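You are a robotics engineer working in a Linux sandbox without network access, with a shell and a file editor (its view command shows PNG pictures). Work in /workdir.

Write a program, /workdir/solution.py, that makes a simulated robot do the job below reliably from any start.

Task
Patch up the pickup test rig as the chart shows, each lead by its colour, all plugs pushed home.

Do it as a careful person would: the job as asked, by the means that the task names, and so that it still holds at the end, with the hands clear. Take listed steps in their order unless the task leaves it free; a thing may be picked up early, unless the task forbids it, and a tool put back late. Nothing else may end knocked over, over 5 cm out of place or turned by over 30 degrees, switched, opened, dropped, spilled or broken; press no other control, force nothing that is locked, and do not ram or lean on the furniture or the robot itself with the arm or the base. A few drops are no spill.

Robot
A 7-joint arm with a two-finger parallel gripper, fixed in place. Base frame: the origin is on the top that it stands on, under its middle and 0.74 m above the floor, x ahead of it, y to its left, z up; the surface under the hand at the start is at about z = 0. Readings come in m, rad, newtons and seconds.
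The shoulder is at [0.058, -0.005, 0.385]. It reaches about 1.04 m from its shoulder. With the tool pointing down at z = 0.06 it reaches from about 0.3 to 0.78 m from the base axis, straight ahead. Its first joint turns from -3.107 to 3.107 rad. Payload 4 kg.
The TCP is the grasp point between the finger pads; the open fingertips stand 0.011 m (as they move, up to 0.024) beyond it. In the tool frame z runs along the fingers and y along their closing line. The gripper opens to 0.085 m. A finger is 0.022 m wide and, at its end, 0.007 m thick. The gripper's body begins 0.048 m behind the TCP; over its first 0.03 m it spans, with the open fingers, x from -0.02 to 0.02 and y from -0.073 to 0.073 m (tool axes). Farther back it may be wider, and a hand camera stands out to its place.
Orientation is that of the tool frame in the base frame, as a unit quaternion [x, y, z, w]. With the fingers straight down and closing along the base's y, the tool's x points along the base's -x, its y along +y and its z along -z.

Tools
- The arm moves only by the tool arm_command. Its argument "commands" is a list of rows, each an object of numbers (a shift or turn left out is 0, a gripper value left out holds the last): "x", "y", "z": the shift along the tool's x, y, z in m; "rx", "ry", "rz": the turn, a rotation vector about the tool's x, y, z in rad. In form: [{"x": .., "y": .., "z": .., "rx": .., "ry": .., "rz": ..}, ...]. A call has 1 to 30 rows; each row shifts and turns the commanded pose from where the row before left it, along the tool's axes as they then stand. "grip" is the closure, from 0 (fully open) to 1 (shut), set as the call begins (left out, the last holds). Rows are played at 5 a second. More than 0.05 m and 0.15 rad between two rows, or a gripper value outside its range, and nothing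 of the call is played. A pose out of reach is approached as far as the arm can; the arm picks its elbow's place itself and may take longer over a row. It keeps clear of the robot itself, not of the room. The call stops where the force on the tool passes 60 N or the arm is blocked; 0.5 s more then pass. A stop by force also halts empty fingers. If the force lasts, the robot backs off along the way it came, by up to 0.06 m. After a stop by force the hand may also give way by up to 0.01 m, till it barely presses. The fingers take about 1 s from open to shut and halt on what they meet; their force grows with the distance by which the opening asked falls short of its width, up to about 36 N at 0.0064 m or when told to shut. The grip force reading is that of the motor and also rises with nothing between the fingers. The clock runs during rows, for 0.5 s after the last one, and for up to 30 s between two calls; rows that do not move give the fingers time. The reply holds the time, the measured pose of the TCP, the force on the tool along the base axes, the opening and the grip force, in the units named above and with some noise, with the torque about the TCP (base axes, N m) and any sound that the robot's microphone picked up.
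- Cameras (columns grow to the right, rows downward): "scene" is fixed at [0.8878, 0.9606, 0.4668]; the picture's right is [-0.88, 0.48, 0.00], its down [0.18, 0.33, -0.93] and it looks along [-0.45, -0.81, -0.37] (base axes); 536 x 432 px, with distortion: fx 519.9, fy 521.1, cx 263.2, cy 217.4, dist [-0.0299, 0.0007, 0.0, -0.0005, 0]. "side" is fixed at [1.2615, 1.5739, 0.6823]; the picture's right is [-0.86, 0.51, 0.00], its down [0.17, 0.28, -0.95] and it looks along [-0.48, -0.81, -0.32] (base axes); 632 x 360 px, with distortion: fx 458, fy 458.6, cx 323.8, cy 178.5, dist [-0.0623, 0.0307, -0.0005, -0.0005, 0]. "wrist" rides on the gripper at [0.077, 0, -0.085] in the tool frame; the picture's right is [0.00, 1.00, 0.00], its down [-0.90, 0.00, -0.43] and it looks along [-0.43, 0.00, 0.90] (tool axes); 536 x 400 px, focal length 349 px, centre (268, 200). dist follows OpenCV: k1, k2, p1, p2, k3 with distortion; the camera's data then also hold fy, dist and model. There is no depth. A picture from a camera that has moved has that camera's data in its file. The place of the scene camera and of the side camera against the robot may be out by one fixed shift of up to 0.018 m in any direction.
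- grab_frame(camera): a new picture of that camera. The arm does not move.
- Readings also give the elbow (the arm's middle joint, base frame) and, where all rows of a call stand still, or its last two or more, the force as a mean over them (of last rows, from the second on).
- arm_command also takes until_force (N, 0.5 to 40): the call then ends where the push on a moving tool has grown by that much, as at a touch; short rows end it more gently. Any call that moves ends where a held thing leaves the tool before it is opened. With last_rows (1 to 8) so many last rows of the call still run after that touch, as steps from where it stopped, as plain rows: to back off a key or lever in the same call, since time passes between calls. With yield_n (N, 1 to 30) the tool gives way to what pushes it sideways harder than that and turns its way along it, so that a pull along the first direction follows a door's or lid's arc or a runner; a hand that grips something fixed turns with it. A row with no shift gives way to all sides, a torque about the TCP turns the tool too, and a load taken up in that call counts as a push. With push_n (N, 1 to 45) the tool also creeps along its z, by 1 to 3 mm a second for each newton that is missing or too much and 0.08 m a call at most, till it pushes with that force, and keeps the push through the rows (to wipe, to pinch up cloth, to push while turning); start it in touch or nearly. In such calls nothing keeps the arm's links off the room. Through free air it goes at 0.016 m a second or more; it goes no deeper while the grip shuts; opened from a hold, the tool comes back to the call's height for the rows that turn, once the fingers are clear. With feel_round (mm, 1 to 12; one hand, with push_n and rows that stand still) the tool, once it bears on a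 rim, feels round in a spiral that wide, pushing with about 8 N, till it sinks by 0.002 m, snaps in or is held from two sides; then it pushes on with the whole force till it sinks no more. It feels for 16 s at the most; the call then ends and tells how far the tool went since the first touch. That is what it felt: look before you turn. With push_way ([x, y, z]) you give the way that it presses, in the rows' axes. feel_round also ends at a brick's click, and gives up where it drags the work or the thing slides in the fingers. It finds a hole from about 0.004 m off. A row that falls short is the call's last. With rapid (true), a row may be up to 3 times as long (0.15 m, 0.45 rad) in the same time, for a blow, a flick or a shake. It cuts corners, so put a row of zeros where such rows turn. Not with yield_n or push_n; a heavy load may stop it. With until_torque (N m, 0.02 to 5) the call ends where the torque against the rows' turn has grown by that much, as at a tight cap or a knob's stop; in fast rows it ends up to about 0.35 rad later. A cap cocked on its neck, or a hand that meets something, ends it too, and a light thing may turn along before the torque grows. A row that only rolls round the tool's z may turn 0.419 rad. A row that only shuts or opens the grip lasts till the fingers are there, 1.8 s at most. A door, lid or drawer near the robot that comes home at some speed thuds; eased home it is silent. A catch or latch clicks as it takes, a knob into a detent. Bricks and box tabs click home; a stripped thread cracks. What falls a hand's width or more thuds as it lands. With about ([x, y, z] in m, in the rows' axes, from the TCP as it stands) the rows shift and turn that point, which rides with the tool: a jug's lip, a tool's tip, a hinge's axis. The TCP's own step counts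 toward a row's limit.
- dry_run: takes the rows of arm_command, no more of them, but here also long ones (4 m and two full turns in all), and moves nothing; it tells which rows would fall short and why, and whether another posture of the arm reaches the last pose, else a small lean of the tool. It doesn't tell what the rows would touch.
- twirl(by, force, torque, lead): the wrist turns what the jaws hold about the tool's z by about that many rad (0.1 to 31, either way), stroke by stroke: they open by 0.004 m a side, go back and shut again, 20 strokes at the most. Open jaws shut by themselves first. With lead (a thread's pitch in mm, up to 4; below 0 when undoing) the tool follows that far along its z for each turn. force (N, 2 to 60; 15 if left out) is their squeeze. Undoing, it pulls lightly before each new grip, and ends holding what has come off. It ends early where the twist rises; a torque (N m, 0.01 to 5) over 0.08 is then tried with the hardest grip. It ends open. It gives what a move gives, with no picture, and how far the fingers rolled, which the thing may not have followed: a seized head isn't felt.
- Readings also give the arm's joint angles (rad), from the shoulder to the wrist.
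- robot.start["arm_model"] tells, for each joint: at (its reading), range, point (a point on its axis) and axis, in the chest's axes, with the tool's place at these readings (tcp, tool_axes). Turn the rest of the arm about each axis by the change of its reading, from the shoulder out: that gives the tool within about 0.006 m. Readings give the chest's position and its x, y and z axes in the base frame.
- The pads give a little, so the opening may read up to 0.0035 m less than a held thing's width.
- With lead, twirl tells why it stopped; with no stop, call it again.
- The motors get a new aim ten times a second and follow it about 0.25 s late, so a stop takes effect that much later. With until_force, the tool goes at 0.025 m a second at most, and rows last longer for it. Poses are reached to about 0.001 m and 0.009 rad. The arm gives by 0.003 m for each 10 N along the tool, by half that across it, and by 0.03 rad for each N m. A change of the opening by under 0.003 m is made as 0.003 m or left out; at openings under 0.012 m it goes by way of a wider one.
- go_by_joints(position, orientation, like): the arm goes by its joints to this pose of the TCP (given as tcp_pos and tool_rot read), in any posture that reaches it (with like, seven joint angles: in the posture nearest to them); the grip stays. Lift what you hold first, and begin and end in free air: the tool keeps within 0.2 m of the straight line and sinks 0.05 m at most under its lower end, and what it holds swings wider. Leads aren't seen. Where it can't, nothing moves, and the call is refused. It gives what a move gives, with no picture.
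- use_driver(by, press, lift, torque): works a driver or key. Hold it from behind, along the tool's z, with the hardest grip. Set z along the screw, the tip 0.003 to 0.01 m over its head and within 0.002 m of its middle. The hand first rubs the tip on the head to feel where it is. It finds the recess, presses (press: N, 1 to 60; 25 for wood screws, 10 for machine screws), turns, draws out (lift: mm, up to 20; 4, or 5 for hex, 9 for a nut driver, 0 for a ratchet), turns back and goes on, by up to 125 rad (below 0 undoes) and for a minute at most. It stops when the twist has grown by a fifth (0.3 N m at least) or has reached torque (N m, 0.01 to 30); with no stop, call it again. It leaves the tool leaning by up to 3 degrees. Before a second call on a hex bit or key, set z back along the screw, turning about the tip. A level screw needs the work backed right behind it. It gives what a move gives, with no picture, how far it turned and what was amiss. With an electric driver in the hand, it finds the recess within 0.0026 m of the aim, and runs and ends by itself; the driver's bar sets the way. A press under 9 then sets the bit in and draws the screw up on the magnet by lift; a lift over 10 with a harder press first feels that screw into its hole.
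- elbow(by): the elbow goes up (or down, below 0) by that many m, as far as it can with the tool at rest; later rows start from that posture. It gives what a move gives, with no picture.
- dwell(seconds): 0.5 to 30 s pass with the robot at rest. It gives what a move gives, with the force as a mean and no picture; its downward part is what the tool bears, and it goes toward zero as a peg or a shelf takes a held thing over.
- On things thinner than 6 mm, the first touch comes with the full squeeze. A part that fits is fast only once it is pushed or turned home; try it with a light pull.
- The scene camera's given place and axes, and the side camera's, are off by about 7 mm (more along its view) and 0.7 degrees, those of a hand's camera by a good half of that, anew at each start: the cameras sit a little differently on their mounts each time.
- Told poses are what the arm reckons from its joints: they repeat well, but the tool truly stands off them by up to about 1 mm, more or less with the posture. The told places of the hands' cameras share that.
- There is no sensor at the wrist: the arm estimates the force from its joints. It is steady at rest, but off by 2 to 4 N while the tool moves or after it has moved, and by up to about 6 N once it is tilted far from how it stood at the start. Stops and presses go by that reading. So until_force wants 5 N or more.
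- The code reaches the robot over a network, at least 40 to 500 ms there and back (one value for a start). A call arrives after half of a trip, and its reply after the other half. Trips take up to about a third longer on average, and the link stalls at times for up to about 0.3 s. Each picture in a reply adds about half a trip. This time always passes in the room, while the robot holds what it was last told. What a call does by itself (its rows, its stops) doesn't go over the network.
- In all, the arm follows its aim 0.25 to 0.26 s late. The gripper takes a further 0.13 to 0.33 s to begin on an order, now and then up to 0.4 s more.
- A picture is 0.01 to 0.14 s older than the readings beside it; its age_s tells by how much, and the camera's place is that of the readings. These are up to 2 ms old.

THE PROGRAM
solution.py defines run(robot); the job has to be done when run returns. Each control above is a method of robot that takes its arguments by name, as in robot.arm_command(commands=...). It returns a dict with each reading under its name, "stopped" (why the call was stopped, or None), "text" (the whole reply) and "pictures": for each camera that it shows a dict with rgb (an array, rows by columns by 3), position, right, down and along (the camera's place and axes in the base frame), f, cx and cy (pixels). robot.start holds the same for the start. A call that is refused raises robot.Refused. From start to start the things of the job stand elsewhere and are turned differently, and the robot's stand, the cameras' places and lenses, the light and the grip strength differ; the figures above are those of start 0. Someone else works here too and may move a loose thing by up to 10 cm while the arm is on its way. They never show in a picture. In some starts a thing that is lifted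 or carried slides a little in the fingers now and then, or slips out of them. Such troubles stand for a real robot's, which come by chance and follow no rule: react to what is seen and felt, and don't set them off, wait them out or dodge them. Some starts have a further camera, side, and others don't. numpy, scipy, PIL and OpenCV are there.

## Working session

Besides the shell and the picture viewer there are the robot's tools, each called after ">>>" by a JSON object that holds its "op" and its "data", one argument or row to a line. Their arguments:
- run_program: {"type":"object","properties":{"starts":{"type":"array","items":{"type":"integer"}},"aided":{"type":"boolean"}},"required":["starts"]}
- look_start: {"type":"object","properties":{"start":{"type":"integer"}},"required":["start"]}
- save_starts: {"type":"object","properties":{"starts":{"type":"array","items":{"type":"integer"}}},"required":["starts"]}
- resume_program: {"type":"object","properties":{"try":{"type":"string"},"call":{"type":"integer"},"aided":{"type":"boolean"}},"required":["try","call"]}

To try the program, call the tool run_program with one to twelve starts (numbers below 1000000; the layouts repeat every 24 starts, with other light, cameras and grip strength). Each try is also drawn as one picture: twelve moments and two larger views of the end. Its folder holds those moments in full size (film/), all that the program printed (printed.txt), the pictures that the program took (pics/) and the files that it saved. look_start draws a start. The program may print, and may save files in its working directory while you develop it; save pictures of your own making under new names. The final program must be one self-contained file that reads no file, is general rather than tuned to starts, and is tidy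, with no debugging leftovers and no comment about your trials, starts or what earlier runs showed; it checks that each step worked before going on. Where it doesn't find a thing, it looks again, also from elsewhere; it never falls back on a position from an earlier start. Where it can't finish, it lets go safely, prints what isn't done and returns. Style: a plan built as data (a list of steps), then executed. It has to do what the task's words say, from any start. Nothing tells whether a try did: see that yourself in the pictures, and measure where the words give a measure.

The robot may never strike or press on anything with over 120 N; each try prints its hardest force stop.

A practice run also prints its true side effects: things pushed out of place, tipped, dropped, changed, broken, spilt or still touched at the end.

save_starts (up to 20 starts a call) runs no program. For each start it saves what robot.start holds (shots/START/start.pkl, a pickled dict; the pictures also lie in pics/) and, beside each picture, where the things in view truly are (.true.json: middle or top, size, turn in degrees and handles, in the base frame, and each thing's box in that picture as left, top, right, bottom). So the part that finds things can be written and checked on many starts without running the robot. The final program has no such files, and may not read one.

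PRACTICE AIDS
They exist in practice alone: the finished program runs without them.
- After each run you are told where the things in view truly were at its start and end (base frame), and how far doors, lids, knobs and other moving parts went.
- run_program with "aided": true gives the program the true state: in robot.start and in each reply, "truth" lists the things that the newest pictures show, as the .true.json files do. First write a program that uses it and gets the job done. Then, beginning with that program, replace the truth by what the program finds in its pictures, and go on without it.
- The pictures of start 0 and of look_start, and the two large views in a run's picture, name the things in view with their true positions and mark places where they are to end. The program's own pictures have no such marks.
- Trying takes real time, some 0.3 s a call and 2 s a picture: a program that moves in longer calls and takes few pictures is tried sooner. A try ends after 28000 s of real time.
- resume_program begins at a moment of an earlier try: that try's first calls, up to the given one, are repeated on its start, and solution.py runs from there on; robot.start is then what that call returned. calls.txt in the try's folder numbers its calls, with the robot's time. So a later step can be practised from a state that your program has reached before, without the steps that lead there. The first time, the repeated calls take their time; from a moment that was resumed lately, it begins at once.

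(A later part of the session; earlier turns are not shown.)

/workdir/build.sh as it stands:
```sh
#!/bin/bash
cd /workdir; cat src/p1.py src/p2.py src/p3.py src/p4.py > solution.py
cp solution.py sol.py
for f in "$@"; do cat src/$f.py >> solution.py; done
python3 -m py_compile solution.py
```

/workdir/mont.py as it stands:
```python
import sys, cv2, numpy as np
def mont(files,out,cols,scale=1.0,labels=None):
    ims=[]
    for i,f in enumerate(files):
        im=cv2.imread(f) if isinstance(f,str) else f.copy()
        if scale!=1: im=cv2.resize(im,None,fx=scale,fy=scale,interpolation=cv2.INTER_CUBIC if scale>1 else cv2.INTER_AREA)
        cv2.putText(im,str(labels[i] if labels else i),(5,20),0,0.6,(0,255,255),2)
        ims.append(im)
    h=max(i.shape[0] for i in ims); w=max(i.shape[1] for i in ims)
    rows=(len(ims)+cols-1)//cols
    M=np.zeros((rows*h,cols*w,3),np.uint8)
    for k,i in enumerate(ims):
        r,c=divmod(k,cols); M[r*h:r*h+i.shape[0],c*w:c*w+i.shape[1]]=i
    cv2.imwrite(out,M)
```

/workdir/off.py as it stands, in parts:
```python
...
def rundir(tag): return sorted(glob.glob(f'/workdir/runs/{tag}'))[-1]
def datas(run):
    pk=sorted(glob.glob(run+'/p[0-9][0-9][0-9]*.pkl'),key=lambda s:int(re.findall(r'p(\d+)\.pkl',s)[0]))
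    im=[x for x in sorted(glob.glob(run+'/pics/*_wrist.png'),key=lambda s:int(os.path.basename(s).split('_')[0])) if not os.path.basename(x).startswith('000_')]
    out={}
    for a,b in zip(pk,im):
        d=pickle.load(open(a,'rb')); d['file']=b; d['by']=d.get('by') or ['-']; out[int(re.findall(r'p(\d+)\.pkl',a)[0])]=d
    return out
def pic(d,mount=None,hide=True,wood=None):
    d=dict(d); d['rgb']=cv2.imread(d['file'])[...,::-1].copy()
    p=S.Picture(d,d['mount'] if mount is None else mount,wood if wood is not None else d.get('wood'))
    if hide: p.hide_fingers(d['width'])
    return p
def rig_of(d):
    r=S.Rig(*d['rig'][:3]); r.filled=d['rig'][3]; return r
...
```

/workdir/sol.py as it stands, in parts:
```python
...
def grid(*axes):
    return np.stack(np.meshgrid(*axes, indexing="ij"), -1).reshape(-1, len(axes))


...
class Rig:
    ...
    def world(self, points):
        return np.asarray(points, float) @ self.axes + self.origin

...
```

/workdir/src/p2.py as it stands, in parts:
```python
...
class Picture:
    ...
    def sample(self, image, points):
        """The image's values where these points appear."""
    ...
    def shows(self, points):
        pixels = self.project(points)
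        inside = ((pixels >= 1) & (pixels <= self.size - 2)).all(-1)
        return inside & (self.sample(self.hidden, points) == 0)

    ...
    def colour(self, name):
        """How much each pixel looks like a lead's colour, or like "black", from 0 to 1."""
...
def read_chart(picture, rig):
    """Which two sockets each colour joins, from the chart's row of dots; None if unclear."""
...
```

```bash
cd /workdir && cat src/p4.py; cat src/dev.py; cat off.py; cat lg.sh
```

```text
# ---------------------------------------------------------------- the job

class Job:
    def __init__(self, robot):
        self.robot, self.arm = robot, Arm(robot)
        self.mount, self.wood = np.zeros(6), None
        self.rig = self.table = self.wiring = self.held = None
        self.failures = []

    # Looking and getting about.

    def picture(self):
        data = self.robot.grab_frame(camera="wrist")["pictures"]["wrist"]
        picture = Picture(data, self.mount, self.wood)
        self.wood = picture.wood
        return picture

    def view(self):
        picture = self.picture()
        picture.hide_fingers(self.arm.width())
        return picture

    def move(self, legs, step=0.045, blend=3, margin=0.012, allowed=None):
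        """Follow the legs if the way is clear and the joints can; tells whether it did."""
        arm = self.arm
        opening = max(arm.opening, arm.width())
        need = min(margin, *(self.rig.clearance([legs[0], legs[-1]], opening) - 0.002))
        poses = within_reach(course(legs, step, blend))
        if (self.rig.clearance(poses, opening).min() < need or (allowed and not allowed(poses))
                or not arm.can_follow(poses)):
            return False
        arm.follow(poses)
        return True

    def travel(self, goals, height=0.085, **manner):
        """Go through free air to the first of the goals that can be reached."""
        for goal in goals:
            for legs in routes(self.arm.aim, goal, min(height, max(self.arm.aim[2], goal[2]))
                               if height < 0.1 else height):
                if self.move(legs, **manner):
                    return goal
        raise Trouble("no clear way there")

    def nearest(self, pose):
        """The pose in each of its windings, the one with the least turning first."""
        return sorted(windings(pose), key=lambda other: abs(other[3] - self.arm.aim[3]))

    def stand_at(self, a, d, z, yaw=0.0, tilt=0.0, **manner):
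        pose = pose_of(self.rig.world([a, d, z]), hand_axes(self.rig.yaw + yaw, tilt))
        self.travel(self.nearest(within_reach(pose)), **manner)

    def scan(self, points, height, enough, views=4):
        """Look at these points of the table, view by view, until enough() or all are seen."""
        for _ in range(views):
            goals = best_view(self.rig, points, height, self.arm.aim)[:6] if len(points) else []
            if not goals:
                break
            self.travel(goals, height=0.12)
            picture = self.view()
            self.table.update(picture)
            if enough():
                return True
            points = points[~self.table.at(points, self.table.fresh)]
        return False

    def table_points(self, middle=None, radius=np.inf):
        points = self.rig.world(grid(np.arange(-0.56, 0.57, 0.02), np.arange(-0.12, 0.41, 0.02), [0]))
        points = points[self.rig.distance(points + 0.005 * UP) > 0.01]
        if middle is None:
            return points
        return points[np.linalg.norm((points - middle)[:, :2], axis=1) < radius]

    # The rig and the chart.

    def locate_rig(self):
        arm = self.arm
        pictures = [Picture(data) for data in self.robot.start["pictures"].values()]
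        arm.line(within_reach(shifted(arm.aim, UP * max(0.01, 0.41 - arm.aim[2]))), 0.04, 2)
        searches = [np.r_[0.42 * heading(way)[:2], 0.41, way - np.pi, 0, 0]
                    for way in (0.0, 0.9, 1.8, -0.9, -1.8)]
        row = None
        for attempt in range(12):
            guess = row if row is not None else find_rig(pictures)
            if guess is None or (row is None and attempt % 2):
                arm.follow(within_reach(course(around_column(arm.aim, searches[0]), 0.04, 3)))
                searches.append(searches.pop(0))
            else:
                self.rig = Rig(*guess)
                self.stand_at(0, 0.13, 0.41, height=0.41)
            pictures.append(self.view())
            row, count = find_socket_row(pictures[-1])
            if count == len(SOCKET_A) and rig_match(pictures[-1], row[None])[0] > 8:
                self.rig = Rig(*row)
                return self.measure_rig(pictures[-1])
        raise Trouble("the rig was not found")

    def measure_rig(self, overview):
        """Find the rig's exact place, and the camera's on the hand, from near the sockets."""
        rig, pictures = self.rig, [overview]
        sightings = [(overview, sight_holes(overview, rig, 0.003))]
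        for a, d, z, yaw in ((-0.12, 0.06, 0.11, -0.6), (0.0, 0.06, 0.2, 0.0), (0.12, 0.06, 0.11, 0.6)):
            self.stand_at(a, d, z, yaw, height=0.2)
            pictures.append(self.view())
            holes = sight_holes(pictures[-1], rig, 0.012 if len(sightings) == 1 else 0.006)
            if len(holes) > 1:
                sightings.append((pictures[-1], holes))
                self.mount, misfit = calibrate(sightings, rig)
        if len(sightings) < 3 or misfit > 2:
            raise Trouble("the sockets could not be measured")
        self.table = Table(rig)
        for picture in pictures:
            picture.set_mount(self.mount)
            self.table.update(picture)

    def read_chart(self):
        for a, d, z, tilt in ((0, -0.02, 0.4, 0.6), (0, 0.04, 0.42, 0.6), (0.05, 0.0, 0.44, 0.5),
                              (-0.05, 0.02, 0.38, 0.75)):
            self.stand_at(a, d, z, tilt=tilt)
            self.wiring = read_chart(self.view(), self.rig)
            if self.wiring:
                return
        raise Trouble("the chart could not be read")

    def survey(self):
        def unseen(points):
            return points[self.table.at(points) == Table.UNSEEN]

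        points = self.table_points()
        self.scan(unseen(points), 0.47, lambda: len(unseen(points)) < 0.06 * len(points), views=5)

    # Taking a plug.

    def open_sockets(self, colour):
        return [socket for socket in self.wiring[colour] if socket not in self.rig.filled]

    def grasps(self, colour, sockets):
        """The best grasp of each known plug of the lead, the best first."""
        grasps = filter(None, (best_grasp(self.table, plug, sockets)
                               for plug in self.table.of_colour(colour)))
        return sorted(grasps, key=lambda grasp: grasp.cost + sum(
            np.linalg.norm(grasp.plug.middle - spot) < 0.015 for spot in self.failures))

    def difficulty(self, colour):
        grasps = self.grasps(colour, self.open_sockets(colour))
        return (grasps[0].cost if grasps else 5.0) + 0.7 * self.table.covered(colour)

    def search(self, colour, spot):
        """Look for the lead's loose plugs, first round the spot and then everywhere."""
        def found():
            return len(self.table.of_colour(colour)) > 0

        if spot is not None and self.scan(self.table_points(spot, 0.13), 0.36, found, views=2):
            return
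        if not (self.scan(self.table_points(), 0.47, found, views=5)
                or self.scan(self.table_points(), 0.3, found, views=9)):
            raise Trouble(f"no loose {colour} plug was found")

    def close_in(self, colour, sockets, spot=None):
        """Hover over a plug of the lead until a fresh picture confirms the grasp; returns it,
        or None if the plugs lie so that there is no such grasp."""
        for _ in range(6):
            if not self.table.of_colour(colour):
                self.search(colour, spot)
            grasps = self.grasps(colour, sockets)
            if not grasps:
                return None
            grasp, spot = grasps[0], grasps[0].plug.middle
            hovers = self.hovers(grasp, sockets)
            off = hovers[0] - self.arm.aim
            if (grasp.plug in self.table.latest and np.linalg.norm(off[:3]) < 0.025
                    and np.linalg.norm(off[3:]) < 0.35):
                grasp.pose[3] += 2 * np.pi * np.round((hovers[0][3] - grasp.pose[3]) / (2 * np.pi))
                return grasp
            self.arm.opening = OPENINGS[0]
            self.travel(hovers, height=0.11)
            self.table.update(self.view())
        raise Trouble(f"the {colour} plug was not seen from close by")

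    def hovers(self, grasp, sockets):
        """The windings of the pose above a grasp; for a second plug, those that leave no loop."""
        hovers = self.nearest(hover_of(grasp.pose))
        pair = self.wiring[grasp.plug.colour]
        if len(sockets) == 1:
            pair = pair[::-1] if pair[0] == sockets[0] else pair
            ends = windings(insertions(self.rig, grasp.tip, grasp.tilt, sockets[0])[0][1])
            hovers.sort(key=lambda hover: round(min(
                swing_cost(self.rig, pair, hover, end) for end in ends)))
        return hovers

    def take(self, grasp):
        """Set the fingertips down on the table on both sides of the plug, and grip it."""
        arm = self.arm
        self.failures.append(grasp.plug.middle)
        arm.opening = grasp.opening
        arm.follow(within_reach(course(
            [arm.aim, drawn_back(grasp.pose, 0.03), drawn_back(grasp.pose, 0.014)], 0.012, 2)))
        arm.settle(drawn_back(grasp.pose, 0.014))
        down = axes_of(grasp.pose)[:, 2]
        for _ in range(2):
            arm.follow(course([arm.aim, drawn_back(grasp.pose, 0.003), drawn_back(grasp.pose, -0.004)],
                              np.array([0.004, 0.001]), 1), until_force=7)
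            gap = (grasp.pose[:3] - arm.pose()[:3]) @ down
            if gap < 0.0025:
                break
        if gap > 0.0055:
            raise Trouble("something lies in the fingers' way")
        arm.grip(0.0)
        self.held = grasp
        grasp.note_hold(shifted(arm.pose(), down * np.clip(gap, -0.001, 0.001) * (gap < 0.0025)))
        self.check_hold()
        self.failures.pop()
        self.table.forget(grasp.plug.colour)
        self.picture()
        arm.follow(within_reach(course([arm.aim, hover_of(grasp.pose)], 0.012, 2)))
        self.check_hold()

    def check_hold(self):
        if abs(self.arm.width() - 2 * BODY_RADIUS) > 0.0017:
            raise Trouble("the plug is not in the fingers as it should be")

    # Carrying.

    def hang(self):
        """Lift the held plug until the lead hangs free."""
        arm, rig = self.arm, self.rig
        spots = self.table_points()
        tops = np.c_[spots + HANG * UP, np.tile([arm.aim[3], 0, 0], (len(spots), 1))]
        costs = (np.linalg.norm((spots - arm.aim[:3])[:, :2], axis=1)
                 + 0.2 * ramp(-rig.distance(spots + 0.08 * UP), -0.09, 0)
                 + 0.2 * ramp(-reach_margin(tops), 0, 0.15))
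        for top in within_twist(within_reach(tops[np.argsort(costs)[:40:4]])):
            if self.move([arm.aim, top], step=0.025):
                return self.check_hold()
        raise Trouble("the lead cannot be lifted here")

    def lay(self, options):
        """Lay the hanging plug down on the way to an end pose. Options are (landing spot, end,
        tag); returns the tag of the one that was used."""
        arm, rig = self.arm, self.rig
        ring = 0.08 * np.array([heading(yaw) for yaw in np.arange(8) * np.pi / 4])
        for landing, end, tag in options:
            legs = laying_legs(landing, end)
            if rig.clearance(within_reach(course(legs, 0.03, 3)), 0.011).min() < 0.008:
                continue
            below = np.array(around_column(arm.aim, legs[0]))[:, :3] - (STRETCHED + 0.01) * UP
            height = HANG + 0.09 * (rig.distance(below[:, None] + ring).min() < 0)
            for across in routes(arm.aim, legs[0], height):
                if self.move(across + legs[1:], step=0.03, blend=6, margin=0.008):
                    self.check_hold()
                    return tag
                break
        raise Trouble("there is no place to lay the lead")

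    def lay_towards_socket(self):
        """Bring the held plug near one of its sockets with the free plug laid in the open."""
        grasp, rig = self.held, self.rig
        options = []
        ways_in = {socket: insertions(rig, grasp.tip, grasp.tilt, socket)
                   for socket in self.wiring[grasp.plug.colour]}
        for cost, socket, way in landings(self.table, self.wiring[grasp.plug.colour]):
            foot = rig.socket(socket, PLUG_END) * [1, 1, 0]
            for extra, insertion in ways_in[socket][:2]:
                for end in self.nearest(insertion):
                    tag = (socket, end, foot + LAID * way)
                    options.append((cost + extra, foot + TOUCH_DOWN * way, approach_of(rig, end), tag))
        options.sort(key=lambda option: option[0])
        return self.lay(option[1:] for option in options[:40])

    def swing_to_socket(self, socket):
        """Bring the second plug near its socket without pulling on the first."""
        grasp, rig, arm = self.held, self.rig, self.arm
        first, = set(self.wiring[grasp.plug.colour]) - {socket}

        def span(poses):
            boots = poses[..., :3] + axes_of(poses) @ (grasp.tip - PLUG_END * grasp.way)
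            return np.linalg.norm(boots - rig.socket(first, PLUG_END - PIN), axis=-1)

        limit = max(CORD - 0.04, span(arm.aim) + 0.004)
        ends = [(cost + 2 * swing_cost(rig, (first, socket), arm.aim, end), end)
                for cost, insertion in insertions(rig, grasp.tip, grasp.tilt, socket)[:3]
                for end in windings(insertion)]
        for _, end in sorted(ends, key=lambda option: option[0]):
            for legs in routes(arm.aim, approach_of(rig, end), 0.09):
                if self.move(legs, step=0.025, margin=0.008,
                             allowed=lambda poses: span(poses).max() < limit):
                    self.check_hold()
                    return end
        raise Trouble("there is no way to the socket")

    # Plugging in.

    def depth(self, socket):
        """How far the held pin's tip is past the rig's face."""
        pose = self.arm.pose()
        return -self.rig.local(pose[:3] + axes_of(pose) @ self.held.tip)[1]

    def insert(self, socket, pose):
        arm, rig, grasp = self.arm, self.rig, self.held
        way, side = heading(rig.yaw), rig.axes[0]
        ready = shifted(pose, -STAND_OFF * way)
        arm.follow(within_reach(course([arm.aim, shifted(ready, -0.004 * way), ready], 0.012, 2)))
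        arm.settle(ready)
        self.check_hold()
        hole = find_hole(self.picture(), rig, socket, 0.003)
        if hole is not None:
            ready = shifted(ready, side * ((hole - rig.socket(socket)) @ side))
        for rise in (0.0, 0.0025, -0.0025, 0.005, -0.005):
            arm.settle(shifted(ready, rise * UP), tolerance=0.0005)
            arm.heard = ""
            arm.nudge((STAND_OFF + 0.022) * way, step=0.0015, until_force=9)
            if "snap" in arm.heard or self.depth(socket) > 0.004:
                break
            self.picture()
            self.check_hold()
            arm.nudge(-0.007 * way)
        else:
            raise Trouble("the pin does not find its socket")
        if "snap" not in arm.heard:
            arm.nudge(0.024 * way, step=0.0015, until_force=18)
        self.picture()
        self.let_go()
        rig.filled[socket] = grasp.plug.colour
        out = seat_of(self.picture(), rig, socket, grasp.plug.colour)
        if out is None:
            del rig.filled[socket]
            raise Trouble("the plug did not stay in its socket")

    def let_go(self):
        arm = self.arm
        arm.line(arm.pose())
        arm.grip(RELEASE)
        self.held = None
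        arm.follow(within_reach(course([arm.aim, drawn_back(arm.aim, HOVER)], 0.015, 2)))

    # The steps for a lead.

    def patch(self, colour):
        spot = None
        if len(self.open_sockets(colour)) == 2:
            grasp = self.close_in(colour, self.open_sockets(colour))
            if grasp is None:
                raise Trouble("no grasp")
            self.take(grasp)
            self.hang()
            socket, pose, spot = self.lay_towards_socket()
            self.insert(socket, pose)
        socket, = self.open_sockets(colour)
        grasp = self.close_in(colour, [socket], spot)
        if grasp is None:
            raise Trouble("no grasp")
        self.take(grasp)
        self.insert(socket, self.swing_to_socket(socket))

    def recover(self):
        self.let_go()


def run(robot):
    job = Job(robot)
    job.locate_rig()
    job.read_chart()
    job.survey()
    waiting = list(job.wiring)
    while waiting:
        colour = min(waiting, key=job.difficulty)
        waiting.remove(colour)
        try:
            job.patch(colour)
        except Trouble as trouble:
            print(colour, trouble)
            job.recover()
    job.stand_at(0, 0.1, 0.3)
    job.view()


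# ================================================================ development aids
import pickle, time as _time, os as _os, traceback as _tb, sys as _sys
_log = open("log.txt", "w"); _T0 = _time.time(); _N = [0]; _J = [None]; _D = [0]
np.set_printoptions(precision=4, suppress=True, linewidth=200)
def log(*a): print(*a, file=_log, flush=True)
def _loc(p):
    j = _J[0]
    return np.round(j.rig.local(p) if j.rig is not None else p, 4).tolist()
class Spy:
    def __init__(s, r): s.r = r; s.start = r.start; s.Refused = r.Refused; s.n = 0
    def __getattr__(s, name):
        def f(**k):
            s.n += 1
            r = getattr(s.r, name)(**k)
            if name == "grab_frame":
                d = dict(r["pictures"][k["camera"]]); d.pop("rgb"); j = _J[0]
                d["width"] = j.arm.width(); d["mount"] = j.mount; d["truth"] = r.get("truth"); d["wood"] = j.wood
                d["rig"] = None if j.rig is None else (j.rig.origin[0], j.rig.origin[1], j.rig.yaw, dict(j.rig.filled))
                d["held"] = None if j.held is None else (j.held.plug.colour, j.held.tip.copy(), j.held.way.copy())
                fr = _sys._getframe(); names = []
                while fr: names.append(fr.f_code.co_name); fr = fr.f_back
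                d["by"] = [n for n in names if hasattr(Job, n) and n not in ("picture", "view")][:2]
                pickle.dump(d, open("p%03d.pkl" % s.n, "wb")); log("    #%d picture" % s.n, d["by"])
            elif name == "dry_run":
                if r.get("would fall short"): log("    #%d dry:" % s.n, r["would fall short"][:200])
            else:
                log("    #%d t=%.0f n=%d adz=%s F=%s w=%.4f q=%s %s %s" % (s.n, r["t"], len(k.get("commands", [])), _loc(r["tcp_pos"]), r["contact_force"], r["gripper_width"], np.round(r["joint angles"], 1).tolist(), (r["stopped"] or "")[:110], r.get("heard", "")))
            return r
        return f
_init = Job.__init__
def _init2(self, robot): _J[0] = self; _init(self, Spy(robot))
Job.__init__ = _init2
def _fmt(x):
    if isinstance(x, Grasp): return "G(%s at %s yaw %.2f tilt %.2f lean %s op %.3f hold %.2f cost %.2f tip %s)" % (x.plug.colour, _loc(x.plug.middle), wrap(bearing(x.plug.way) - _J[0].rig.yaw), x.tilt, np.round(x.pose[4:], 2), x.opening, x.hold, x.cost, np.round(x.tip, 4))
    if isinstance(x, np.ndarray): return str(np.round(x, 4).tolist()) if x.size < 8 else "arr"
    if isinstance(x, dict) and len(x) and not isinstance(next(iter(x)), str): return "d%d" % len(x)
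    if isinstance(x, (tuple, list)): return "(" + ", ".join(map(_fmt, x[:6])) + ")"
    if isinstance(x, (float, np.floating)): return "%.4f" % x
    if isinstance(x, (Picture, Rig, Table)) or callable(x): return "_"
    return str(x)[:140]
def _wrap(owner, name, enter=True):
    f = getattr(owner, name, None) if owner else globals().get(name)
    if f is None: return
    def g(*a, **k):
        args = _fmt(a[1:] if owner else a)
        if enter: log(" " * _D[0] + ">", name, args)
        _D[0] += 1
        try: r = f(*a, **k)
        except Trouble as t: _D[0] -= 1; log(" " * _D[0] + "!", name, t); raise
        except Exception: log(_tb.format_exc()); raise
        _D[0] -= 1
        if r is not None or not enter: log(" " * _D[0] + "=", name, "" if enter else args, _fmt(r))
        return r
    setattr(owner, name, g) if owner else globals().__setitem__(name, g)
for _n in "locate_rig measure_rig read_chart survey patch close_in search take hang lay_towards_socket swing_to_socket insert let_go recover relocate unplug seat put_down check_all clear_hand".split(): _wrap(Job, _n)
for _n in "difficulty depth".split(): _wrap(Job, _n, False)
for _n in "find_rig find_socket_row calibrate seat_of read_chart body_ends".split(): _wrap(None, _n, False)
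import glob,pickle,cv2,numpy as np,os,re
np.set_printoptions(precision=4,suppress=True,linewidth=200)
import sol as S
from mont import mont
def rundir(tag): return sorted(glob.glob(f'/workdir/runs/{tag}'))[-1]
def datas(run):
    pk=sorted(glob.glob(run+'/p[0-9][0-9][0-9]*.pkl'),key=lambda s:int(re.findall(r'p(\d+)\.pkl',s)[0]))
    im=[x for x in sorted(glob.glob(run+'/pics/*_wrist.png'),key=lambda s:int(os.path.basename(s).split('_')[0])) if not os.path.basename(x).startswith('000_')]
    out={}
    for a,b in zip(pk,im):
        d=pickle.load(open(a,'rb')); d['file']=b; d['by']=d.get('by') or ['-']; out[int(re.findall(r'p(\d+)\.pkl',a)[0])]=d
    return out
def pic(d,mount=None,hide=True,wood=None):
    d=dict(d); d['rgb']=cv2.imread(d['file'])[...,::-1].copy()
    p=S.Picture(d,d['mount'] if mount is None else mount,wood if wood is not None else d.get('wood'))
    if hide: p.hide_fingers(d['width'])
    return p
def rig_of(d):
    r=S.Rig(*d['rig'][:3]); r.filled=d['rig'][3]; return r
BGR={'white':(255,255,255),'red':(0,0,255),'yellow':(0,255,255),'blue':(255,120,0),'green':(0,255,0),'purple':(255,0,200)}
def draw(p,plugs,scale=1):
    im=cv2.resize(p.rgb[...,::-1],None,fx=scale,fy=scale,interpolation=cv2.INTER_CUBIC)
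    for g in plugs:
        side=np.cross(g.way,S.UP); side/=np.linalg.norm(side)
        q=np.array([g.tip,g.tip-0.014*g.way+0.009*side,g.tip-0.05*g.way+0.009*side,g.tip-0.05*g.way-0.009*side,g.tip-0.014*g.way-0.009*side])
        px=((p.project(q)+0.5)*scale-0.5)
        cv2.polylines(im,[(px*16).astype(np.int32)],True,BGR[g.colour],1,cv2.LINE_AA,4)
        cv2.putText(im,'%.2f'%g.score,tuple(px[0].astype(int)),0,0.35,(0,0,0),1)
    return im
def tablemap(t):
    pal=np.array([(40,40,40),(120,160,190),(0,0,0)]+[BGR[c] for c in S.HUES],np.uint8)
    im=pal[t.cells].transpose(1,0,2).copy()
    for g in t.plugs:
        f=lambda x:tuple(((t.rig.local(x)[:2]-t.corner)/t.CELL).astype(int))
        cv2.arrowedLine(im,f(g.tip-0.05*g.way),f(g.tip+0.01*g.way),(0,0,128),1,tipLength=0.2)
    return im
def crops(run,keys=None,out='tmp/m.png',box=(195,345,228,308),scale=2,cols=10,by=('take','insert')):
    D=datas(rundir(run)); ims=[];lb=[]
    for k,d in D.items():
        if (keys is None and d['by'] and d['by'][0] in by) or (keys is not None and k in keys):
            ims.append(cv2.imread(d['file'])[box[0]:box[1],box[2]:box[3]]); lb.append(f"{k}{d['by'][0][0]}")
    mont(ims,out,cols,scale,lb); return lb
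#!/bin/bash
# lg.sh run [from-call to-call] : compact log
f=$(ls -d /workdir/runs/$1 | tail -1)/log.txt
if [ -z "$2" ]; then grep -v -E '^ +#[0-9]+ (t=|picture)' $f | grep -v difficulty | cut -c1-${W:-190}; 
else awk -v a=$2 -v b=$3 '{ if (match($0,/#[0-9]+/)) n=substr($0,RSTART+1,RLENGTH-1)+0; if (n>=a && n<=b) print }' $f | sed 's/: the push on the tool grew by as much as was asked.*/ TOUCH/; s/stopped in row/stop/' | cut -c1-${W:-190}; fi
```

```bash
cd /workdir && ls runs | tail; ls runs/010_start0 | head -20; ls runs/010_start0/film; nproc; cat mont.py; cat src/x2.py; ls shots/0 shots/0/pics; ls *.py tmp | head -80
```

```text
006_start0
007_start0
008_start0
009_start1
009_start12
009_start18
010_start0
010_start12
010_start18
011_start18
calls.txt
film
film.png
log.txt
p004.pkl
p007.pkl
p010.pkl
p013.pkl
p016.pkl
p019.pkl
p022.pkl
p025.pkl
p028.pkl
p031.pkl
p036.pkl
p045.pkl
p051.pkl
p055.pkl
p058.pkl
p061.pkl
00_0s.png
01_21s.png
02_48s.png
03_72s.png
04_98s.png
05_126s.png
06_174s.png
07_220s.png
08_274s.png
09_342s.png
10_425s.png
11_515s.png
2
import sys, cv2, numpy as np
def mont(files,out,cols,scale=1.0,labels=None):
    ims=[]
    for i,f in enumerate(files):
        im=cv2.imread(f) if isinstance(f,str) else f.copy()
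        if scale!=1: im=cv2.resize(im,None,fx=scale,fy=scale,interpolation=cv2.INTER_CUBIC if scale>1 else cv2.INTER_AREA)
        cv2.putText(im,str(labels[i] if labels else i),(5,20),0,0.6,(0,255,255),2)
        ims.append(im)
    h=max(i.shape[0] for i in ims); w=max(i.shape[1] for i in ims)
    rows=(len(ims)+cols-1)//cols
    M=np.zeros((rows*h,cols*w,3),np.uint8)
    for k,i in enumerate(ims):
        r,c=divmod(k,cols); M[r*h:r*h+i.shape[0],c*w:c*w+i.shape[1]]=i
    cv2.imwrite(out,M)
def run(robot):
    j=Job(robot); arm=j.arm; J=Joints(robot.start); r=j.robot; t=0
    def go(p):
        nonlocal t
        p=np.array(p,float); q=J.solve(p)
        if q is None: log('none',p); return
        try:
            rep=r.go_by_joints(position=p[:3].tolist(),orientation=Rotation.from_matrix(axes_of(p)).as_quat().tolist(),like=q.tolist())
        except robot.Refused as e: log('refused',p,q,e); return
        arm.reply=rep; arm.aim=p
        log('dt %.1f'%(rep['t']-t),'err',(arm.pose()-p),'dq',np.round(np.array(rep['joint angles'])-q,2)); t=rep['t']
        return rep
    rep=go([0.25,0.25,0.42,-2,0,0]); log(rep['text'])
    go([0.25,0.25,0.42,-5,0,0]); go([0.25,0.20,0.42,-5,0,0]); go([0.2,-0.4,0.42,-6,0,0]); go([0.2,-0.4,0.09,-6,0,0]); go([0.2,-0.4,0.04,-6,0,0])
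    go([0.25,-0.3,0.12,-6.28,0,0]); go([0.315,-0.0,0.12,-6.28,0.1,0]); arm.nudge([0,0,-0.05]); arm.nudge([0,0,0.05]);t=arm.reply['t']
    go([0.315,0.02,0.12,0,0.2,0]); arm.nudge([0,0,-0.05]); arm.nudge([0,0,0.05]);t=arm.reply['t']
    go(within_reach([0.2,0.0,0.12,-3,0,0])); go([0.1,0.35,0.3,-3,0,0])
shots/0:
pics
start.pkl

shots/0/pics:
000_scene.json
000_scene.png
000_scene.true.json
000_side.json
000_side.png
000_side.true.json
000_wrist.json
000_wrist.png
000_wrist.true.json
base.py
geo.py
mont.py
off.py
rigc.py
show.py
sol.py
solution.py

tmp:
a.png
b.png
m.png
sc0.png
sc1.png
wr0.png
wr1.png
```

View /workdir/start0/pics/000_scene.png

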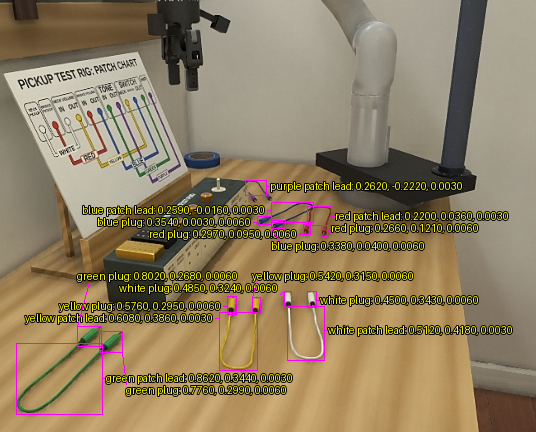

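View /workdir/runs/010_start0/film.png

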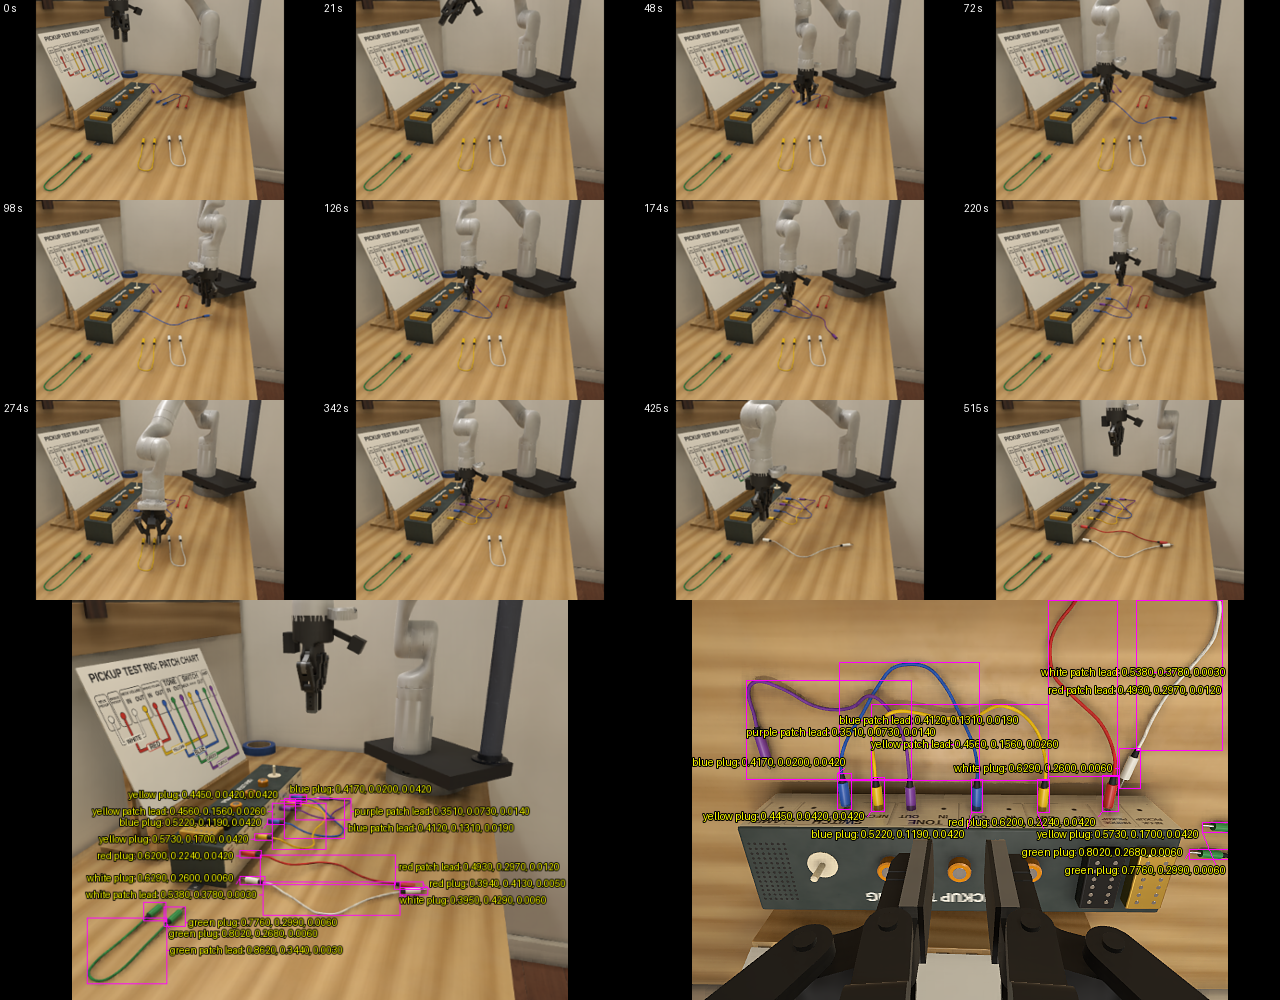

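```bash
cd /workdir && ./lg.sh 010_start0 | head -120; cat runs/011_start18/log.txt | cut -c1-400 | head -40
```

```text
> locate_rig ()
 = find_rig ((_, _, _)) [0.5176, 0.0806, 5.5167]
 = find_socket_row (_) ([0.588, 0.1507, -0.7905], 8)
 = find_socket_row (_) ([0.5135, 0.0982, -0.7914], 12)
 > measure_rig (_)
  = calibrate (((_, {0: array([345.2816, 183.2827]), 1: array([319.7415, 183.2972]), 2: array([294.2768, 183.282 ]), 3: array([268.7504, 183.2226]), 4: array([2), (_, {0: array([468.5732, 21
  = calibrate (((_, {0: array([345.2816, 183.2827]), 1: array([319.7415, 183.2972]), 2: array([294.2768, 183.282 ]), 3: array([268.7504, 183.2226]), 4: array([2), (_, {0: array([468.5732, 21
  = calibrate (((_, {0: array([345.2816, 183.2827]), 1: array([319.7415, 183.2972]), 2: array([294.2768, 183.282 ]), 3: array([268.7504, 183.2226]), 4: array([2), (_, {0: array([468.5732, 21
> read_chart ()
 = read_chart (_, _) {'white': [0, 2], 'red': [1, 4], 'yellow': [3, 8], 'blue': [5, 9], 'green': [6, 10], 'purple': [7, 11]}
> survey ()
> patch (blue)
 > close_in (blue, (5, 9))
 = close_in  G(blue at [0.1704, 0.086, 0.0055] yaw 1.24 tilt 0.00 lean [ 0. -0.] op 0.026 hold 0.84 cost 0.37 tip [-0.034   0.      0.0185])
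 > take (G(blue at [0.1704, 0.086, 0.0055] yaw 1.24 tilt 0.00 lean [ 0. -0.] op 0.026 hold 0.84 cost 0.37 tip [-0.034   0.      0.0185]))
 > hang ()
 > lay_towards_socket ()
 = lay_towards_socket  (5, [0.5059, 0.1346, 0.0609, -0.7897, 0.0, 0.0], [0.2783, 0.3244, 0.0])
 > insert (5, [0.5059, 0.1346, 0.0609, -0.7897, 0.0, 0.0])
  = depth (5) 0.0081
  > let_go ()
  = seat_of (_, _, 5, blue) 0.0000
 > close_in (blue, (9), [0.2783, 0.3244, 0.0])
  > search (blue, [0.2783, 0.3244, 0.0])
 = close_in  G(blue at [0.0906, 0.2951, 0.0055] yaw -2.53 tilt 0.00 lean [ 0. -0.] op 0.026 hold 0.84 cost 0.37 tip [-0.034  -0.      0.0185])
 > take (G(blue at [0.0906, 0.2951, 0.0055] yaw -2.53 tilt 0.00 lean [ 0. -0.] op 0.026 hold 0.84 cost 0.37 tip [-0.034  -0.      0.0185]))
 > swing_to_socket (9)
 = swing_to_socket  [0.4018, 0.0339, 0.0605, -0.7897, 0.0, 0.0]
 > insert (9, [0.4018, 0.0339, 0.0605, -0.7897, 0.0, 0.0])
  = depth (9) 0.0091
  > let_go ()
  = seat_of (_, _, 9, blue) 0.0035
> patch (purple)
 > close_in (purple, (7, 11))
 = close_in  G(purple at [0.3172, -0.0178, 0.0055] yaw 2.05 tilt 0.00 lean [ 0. -0.] op 0.026 hold 0.84 cost 0.37 tip [-0.034  -0.      0.0185])
 > take (G(purple at [0.3172, -0.0178, 0.0055] yaw 2.05 tilt 0.00 lean [ 0. -0.] op 0.026 hold 0.84 cost 0.37 tip [-0.034  -0.      0.0185]))
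 > hang ()
 > lay_towards_socket ()
 = lay_towards_socket  (7, [0.4551, 0.0852, 0.0606, -0.7897, 0.0, 0.0], [0.339, 0.3554, 0.0])
 > insert (7, [0.4551, 0.0852, 0.0606, -0.7897, 0.0, 0.0])
  = depth (7) 0.0073
  > let_go ()
  = seat_of (_, _, 7, purple) -0.0005
 > close_in (purple, (11), [0.339, 0.3554, 0.0])
  > search (purple, [0.339, 0.3554, 0.0])
 = close_in  G(purple at [-0.0914, 0.2613, 0.0055] yaw 2.30 tilt 0.00 lean [ 0. -0.] op 0.026 hold 0.84 cost 0.37 tip [-0.034   0.      0.0185])
 > take (G(purple at [-0.0914, 0.2613, 0.0055] yaw 2.30 tilt 0.00 lean [ 0. -0.] op 0.026 hold 0.84 cost 0.37 tip [-0.034   0.      0.0185]))
 > swing_to_socket (11)
 = swing_to_socket  [0.3502, -0.0203, 0.0607, -0.7897, 0.0, 0.0]
 > insert (11, [0.3502, -0.0203, 0.0607, -0.7897, 0.0, 0.0])
  = depth (11) 0.0020
  = depth (11) 0.0003
  = depth (11) 0.0003
  = depth (11) 0.0003
  = depth (11) 0.0002
 ! insert the pin does not find its socket
! patch the pin does not find its socket
> recover ()
 > let_go ()
> patch (yellow)
 > close_in (yellow, (3, 8))
 = close_in  G(yellow at [-0.1711, 0.136, 0.0055] yaw -1.34 tilt 0.00 lean [ 0. -0.] op 0.026 hold 0.84 cost 0.37 tip [-0.034  -0.      0.0185])
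 > take (G(yellow at [-0.1711, 0.136, 0.0055] yaw -1.34 tilt 0.00 lean [ 0. -0.] op 0.026 hold 0.84 cost 0.37 tip [-0.034  -0.      0.0185]))
 > hang ()
 > lay_towards_socket ()
 = lay_towards_socket  (3, [0.5566, 0.1864, 0.0608, -0.7897, 0.0, 0.0], [0.2864, 0.3033, 0.0])
 > insert (3, [0.5566, 0.1864, 0.0608, -0.7897, 0.0, 0.0])
  = depth (3) 0.0099
  > let_go ()
  = seat_of (_, _, 3, yellow) 0.0000
 > close_in (yellow, (8), [0.2864, 0.3033, 0.0])
  > search (yellow, [0.2864, 0.3033, 0.0])
 = close_in  G(yellow at [-0.0187, 0.3188, 0.0055] yaw -3.04 tilt 0.00 lean [ 0. -0.] op 0.026 hold 0.84 cost 0.37 tip [-0.034  -0.      0.0185])
 > take (G(yellow at [-0.0187, 0.3188, 0.0055] yaw -3.04 tilt 0.00 lean [ 0. -0.] op 0.026 hold 0.84 cost 0.37 tip [-0.034  -0.      0.0185]))
 > swing_to_socket (8)
 = swing_to_socket  [0.4257, 0.0573, 0.0605, -0.7897, 0.0, 0.0]
 > insert (8, [0.4257, 0.0573, 0.0605, -0.7897, 0.0, 0.0])
  = depth (8) 0.0080
  > let_go ()
  = seat_of (_, _, 8, yellow) -0.0005
> patch (white)
 > close_in (white, (0, 2))
 = close_in  G(white at [-0.1374, 0.182, 0.0055] yaw -1.31 tilt 0.00 lean [ 0. -0.] op 0.026 hold 0.84 cost 0.37 tip [-0.034   0.      0.0185])
 > take (G(white at [-0.1374, 0.182, 0.0055] yaw -1.31 tilt 0.00 lean [ 0. -0.] op 0.026 hold 0.84 cost 0.37 tip [-0.034   0.      0.0185]))
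 > hang ()
 > lay_towards_socket ()
 = lay_towards_socket  (0, [0.6348, 0.2621, 0.061, -0.7897, 0.0, 0.0], [0.4061, 0.4511, 0.0])
 > insert (0, [0.6348, 0.2621, 0.061, -0.7897, 0.0, 0.0])
  = depth (0) 0.0020
  = depth (0) 0.0008
  = depth (0) 0.0006
  = depth (0) 0.0009
  = depth (0) 0.0007
 ! insert the pin does not find its socket
! patch the pin does not find its socket
> recover ()
 > let_go ()
> patch (red)
 > close_in (red, (1, 4))
 = close_in  G(red at [0.1617, 0.1536, 0.0055] yaw 1.68 tilt -0.09 lean [-0.07  0.06] op 0.026 hold 0.67 cost 0.80 tip [-0.0369 -0.      0.0161])
 > take (G(red at [0.1617, 0.1536, 0.0055] yaw 1.68 tilt -0.09 lean [-0.07  0.06] op 0.026 hold 0.67 cost 0.80 tip [-0.0369 -0.      0.0161]))
 > hang ()
 > lay_towards_socket ()
 = lay_towards_socket  (1, [0.6085, 0.2376, 0.0618, -0.7897, 0.0639, 0.0634], [0.3805, 0.4257, 0.0])
 > insert (1, [0.6085, 0.2376, 0.0618, -0.7897, 0.0639, 0.0634])
  = depth (1) 0.0066
  > let_go ()
  = seat_of (_, _, 1, red) 0.0050
 > close_in (red, (4), [0.3805, 0.4257, 0.0])
  > search (red, [0.3805, 0.4257, 0.0])
 = close_in  G(red at [-0.1338, 0.3088, 0.0055] yaw 3.12 tilt 0.00 lean [ 0. -0.] op 0.026 hold 0.70 cost 2.24 tip [-0.037  -0.      0.0185])
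 > take (G(red at [-0.1338, 0.3088, 0.0055] yaw 3.12 tilt 0.00 lean [ 0. -0.] op 0.026 hold 0.70 cost 2.24 tip [-0.037  -0.      0.0185]))
 ! take something lies in the fingers' way
! patch something lies in the fingers' way
> recover ()
 > let_go ()
> patch (green)
 > close_in (green, (6, 10))
! patch no grasp
> recover ()
    #1 t=9 n=0 adz=[0.2495, 0.2497, 0.4197] F=[0.5, 1.6, 0.8] w=0.0851 q=[0.8, 0.0, -0.1, 1.8, 0.0, 1.3, 0.2]  
dt 8.6 err [-0.0005 -0.0003 -0.0003  0.0034  0.0028 -0.0006] dq [-0.09  0.   -0.09  0.    0.   -0.   -0.  ]
t: 8.6
tcp_pos: [0.2495, 0.2497, 0.4197]
tool_rot: [0.841, 0.542, 0.001, -0.001]
contact_force: [0.5, 1.6, 0.8]
torque: [-0.22, 0.19, -0.07]
gripper_width: 0.0851
grasp_force: 0.1
joint angles: [0.826, 0.023, -0.094, 1.794, 0.002, 1.325, 0.225]
elbow: [0.07, 0.003, 0.806]
chest position: [-0.0001, -0.0, 0.3847]
chest axes: [[1.0, 0.0, 0.0], [0.0, 1.0, 0.0], [0.0, 0.0, 1.0]]
    #2 t=18 n=0 adz=[0.2499, 0.2502, 0.4199] F=[0.5, 2.1, 0.5] w=0.0851 q=[0.8, 0.0, -0.1, 1.8, 0.0, 1.3, -2.8]  
dt 9.5 err [-0.0001  0.0002 -0.0001 -0.0006  0.004  -0.002 ] dq [-0.2   0.   -0.2  -0.    0.   -0.01 -0.01]
    #3 t=20 n=0 adz=[0.2501, 0.1994, 0.4202] F=[0.4, 1.5, 0.9] w=0.0851 q=[0.5, -0.1, -0.2, 1.9, -0.0, 1.3, -2.6]  
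dt 1.6 err [ 0.0001 -0.0006  0.0002 -0.0006  0.004  -0.002 ] dq [-0.01 -0.   -0.01  0.   -0.   -0.    0.01]
    #4 t=25 n=0 adz=[0.1997, -0.4004, 0.4202] F=[-0.1, 0.8, 0.0] w=0.0851 q=[-1.2, 0.3, 0.1, 1.5, -0.0, 1.4, -1.6]  
dt 5.3 err [-0.0003 -0.0004  0.0002  0.0057  0.0042 -0.0014] dq [ 0.05  0.    0.07 -0.   -0.02  0.01  0.03]
    #5 t=29 n=0 adz=[0.1996, -0.3996, 0.0896] F=[-0.4, 2.0, 1.4] w=0.0851 q=[-1.2, 0.8, 0.0, 1.9, -0.1, 0.4, -1.5]  
dt 3.7 err [-0.0004  0.0004 -0.0004  0.0057  0.0006 -0.004 ] dq [ 0.02 -0.    0.04  0.   -0.07 -0.    0.07]
    #6 t=30 n=0 adz=[0.1999, -0.4004, 0.0398] F=[-0.5, 1.6, 0.6] w=0.0851 q=[-1.2, 0.9, 0.0, 1.9, -0.1, 0.3, -1.5]  
dt 1.2 err [-0.0001 -0.0004 -0.0002  0.0057  0.0006 -0.004 ] dq [ 0.02 -0.    0.03  0.   -0.09 -0.    0.09]
    #7 t=32 n=0 adz=[0.2504, -0.2997, 0.1203] F=[-0.3, 1.8, 0.4] w=0.0851 q=[-1.0, 0.6, 0.0, 2.2, -0.1, 0.4, -2.1]  
dt 2.3 err [ 0.0004  0.0003  0.0003  0.0048 -0.      0.004 ] dq [ 0.03 -0.    0.04 -0.   -0.05  0.    0.05]
    #8 t=35 n=0 adz=[0.3147, -0.0005, 0.1203] F=[0.0, 1.4, -0.6] w=0.0851 q=[-0.2, 0.6, -0.1, 2.5, -0.5, 0.1, -2.5]  
dt 2.9 err [-0.0003 -0.0005  0.0003 -0.0032  0.      0.004 ] dq [ 0.01 -0.    0.01 -0.   -0.01  0.01  0.01]
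    #9 t=36 n=3 adz=[0.3152, 0.0002, 0.0693] F=[0.1, 1.0, 0.4] w=0.0851 q=[-0.3, 0.8, -0.2, 2.5, -0.5, -0.1, -2.5]  
    #10 t=38 n=3 adz=[0.3147, 0.0001, 0.1202] F=[-0.7, 0.7, -0.3] w=0.0851 q=[-0.2, 0.6, -0.1, 2.5, -0.5, 0.1, -2.5]  
    #11 t=53 n=0 adz=[0.3151, 0.0201, 0.12] F=[-0.6, 1.9, 0.9] w=0.0851 q=[-0.5, 0.7, -0.5, 2.5, 0.7, 0.2, 2.5]  
dt 15.5 err [ 0.0001  0.0001  0.     -0.004   0.0003  0.0036] dq [-0.    0.   -0.01 -0.    0.01  0.01 -0.01]
    #12 t=54 n=3 adz=[0.3144, 0.0198, 0.0693] F=[-0.4, 1.0, 0.9] w=0.0851 q=[-0.3, 0.8, -0.2, 2.5, 0.8, -0.1, 2.5]  
    #13 t=56 n=3 adz=[0.3149, 0.0194, 0.1202] F=[-0.2, 0.7, 0.6] w=0.0851 q=[-0.6, 0.7, -0.5, 2.5, 0.8, 0.2, 2.5]  
    #14 t=64 n=0 adz=[0.1997, -0.0001, 0.1197] F=[1.0, 1.7, 0.4] w=0.0851 q=[0.0, 0.6, 0.0, 2.5, -0.0, 0.4, 0.2]  
dt 7.8 err [-0.0003 -0.0001 -0.0003  0.0012  0.0007 -0.0025] dq [ 0.01 -0.    0.02  0.   -0.02 -0.01  0.03]
    #15 t=69 n=0 adz=[0.0999, 0.3502, 0.3004] F=[-0.4, 2.9, 0.2] w=0.0851 q=[1.4, 0.2, -0.0, 2.0, 0.0, 0.9, -1.3]  
dt 5.1 err [-0.0001  0.0002  0.0004  0.0006 -0.0038 -0.0023] dq [-0.02  0.   -0.03 -0.01  0.01  0.01 -0.02]
```

```bash
cd /workdir && ./build.sh dev && cat > t1.py <<'E'
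from off import *
import sys
for run in ['010_start12','010_start0','010_start18','009_start1','009_start12','009_start18']:
    D=datas(rundir(run))
    for k,d in D.items():
        if d['by'][0]=='read_chart':
            p=pic(d); rig=rig_of(d)
            rise = np.array([0, -0.42, 0.91])
            cells = S.grid(np.arange(0.36, -0.04, -0.001), np.arange(-0.33, 0.33, 0.001))
            local = np.array([0, -0.17, 0.07]) + cells[:, :1] * rise + cells[:, 1:] * [1, 0, 0]
            points = rig.world(local).reshape(400, -1, 3)
            seen=p.shows(points); out=[]
            for c in list(S.HUES)[1:]:
                share=p.sample(p.colour(c),points)*seen
                fill=cv2.GaussianBlur(share,(0,0),4.5)
                o=[]
                for _ in range(3):
                    r,cc=np.unravel_index(fill[:230].argmax(),fill[:230].shape); o.append('%.2f@%d,%d'%(fill[r,cc],cc,r)); cv2.circle(fill,(int(cc),int(r)),25,0,-1)
                out.append(c[0]+' '+' '.join(o))
            print(run,k,S.read_chart(p,rig) is not None,' | '.join(out))
            if run=='010_start12' and k<22: cv2.imwrite('tmp/a.png',p.sample(p.rgb,points)[...,::-1])
E
python3 t1.py
```

```text
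010_start12 16 False r 0.66@259,147 0.47@256,219 0.44@158,217 | y 0.62@400,150 0.55@224,146 0.37@398,229 | b 0.91@436,151 0.90@294,148 0.79@435,176 | g 0.71@329,148 0.70@472,152 0.46@470,209 | p 0.77@509,152 0.74@364,149 0.53@363,215
010_start12 19 False r 0.62@260,146 0.41@256,219 0.38@158,215 | y 0.58@400,149 0.50@225,145 0.29@398,227 | b 0.91@436,150 0.91@294,147 0.81@434,197 | g 0.67@329,148 0.48@471,156 0.45@328,220 | p 0.74@364,149 0.52@363,222 0.52@506,200
010_start12 22 False r 0.64@257,148 0.62@154,146 0.42@255,220 | y 0.58@397,152 0.38@223,151 0.33@396,224 | b 0.90@433,153 0.90@292,149 0.80@432,178 | g 0.70@469,153 0.69@327,150 0.43@468,179 | p 0.76@504,154 0.73@362,151 0.52@503,201
010_start12 25 True r 0.64@261,145 0.61@157,143 0.45@257,218 | y 0.61@403,147 0.54@227,144 0.34@400,229 | b 0.91@439,148 0.90@297,145 0.80@437,206 | g 0.72@475,148 0.70@332,146 0.48@474,178 | p 0.76@511,149 0.74@367,147 0.55@510,182
010_start0 19 True r 0.64@318,145 0.62@214,144 0.54@314,218 | y 0.61@459,148 0.58@283,145 0.43@458,197 | b 0.95@495,149 0.94@353,147 0.87@494,180 | g 0.77@531,149 0.74@388,147 0.52@388,175 | p 0.79@567,150 0.78@424,147 0.54@566,175
010_start18 18 True r 0.61@327,144 0.61@223,145 0.45@228,218 | y 0.55@464,142 0.54@293,144 0.30@464,215 | b 0.94@362,144 0.93@498,142 0.86@498,168 | g 0.69@396,143 0.67@532,141 0.45@396,169 | p 0.73@430,143 0.71@565,141 0.50@430,208
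```

```bash
cd /workdir && python3 -c "
from off import *
D=datas(rundir('010_start12'))
ims=[cv2.imread(D[k]['file']) for k in (16,19,22,25)]
a=cv2.imread('tmp/a.png')
mont(ims[:3]+[a],'tmp/m.png',2,1)
"
```

```text
(no output)
```

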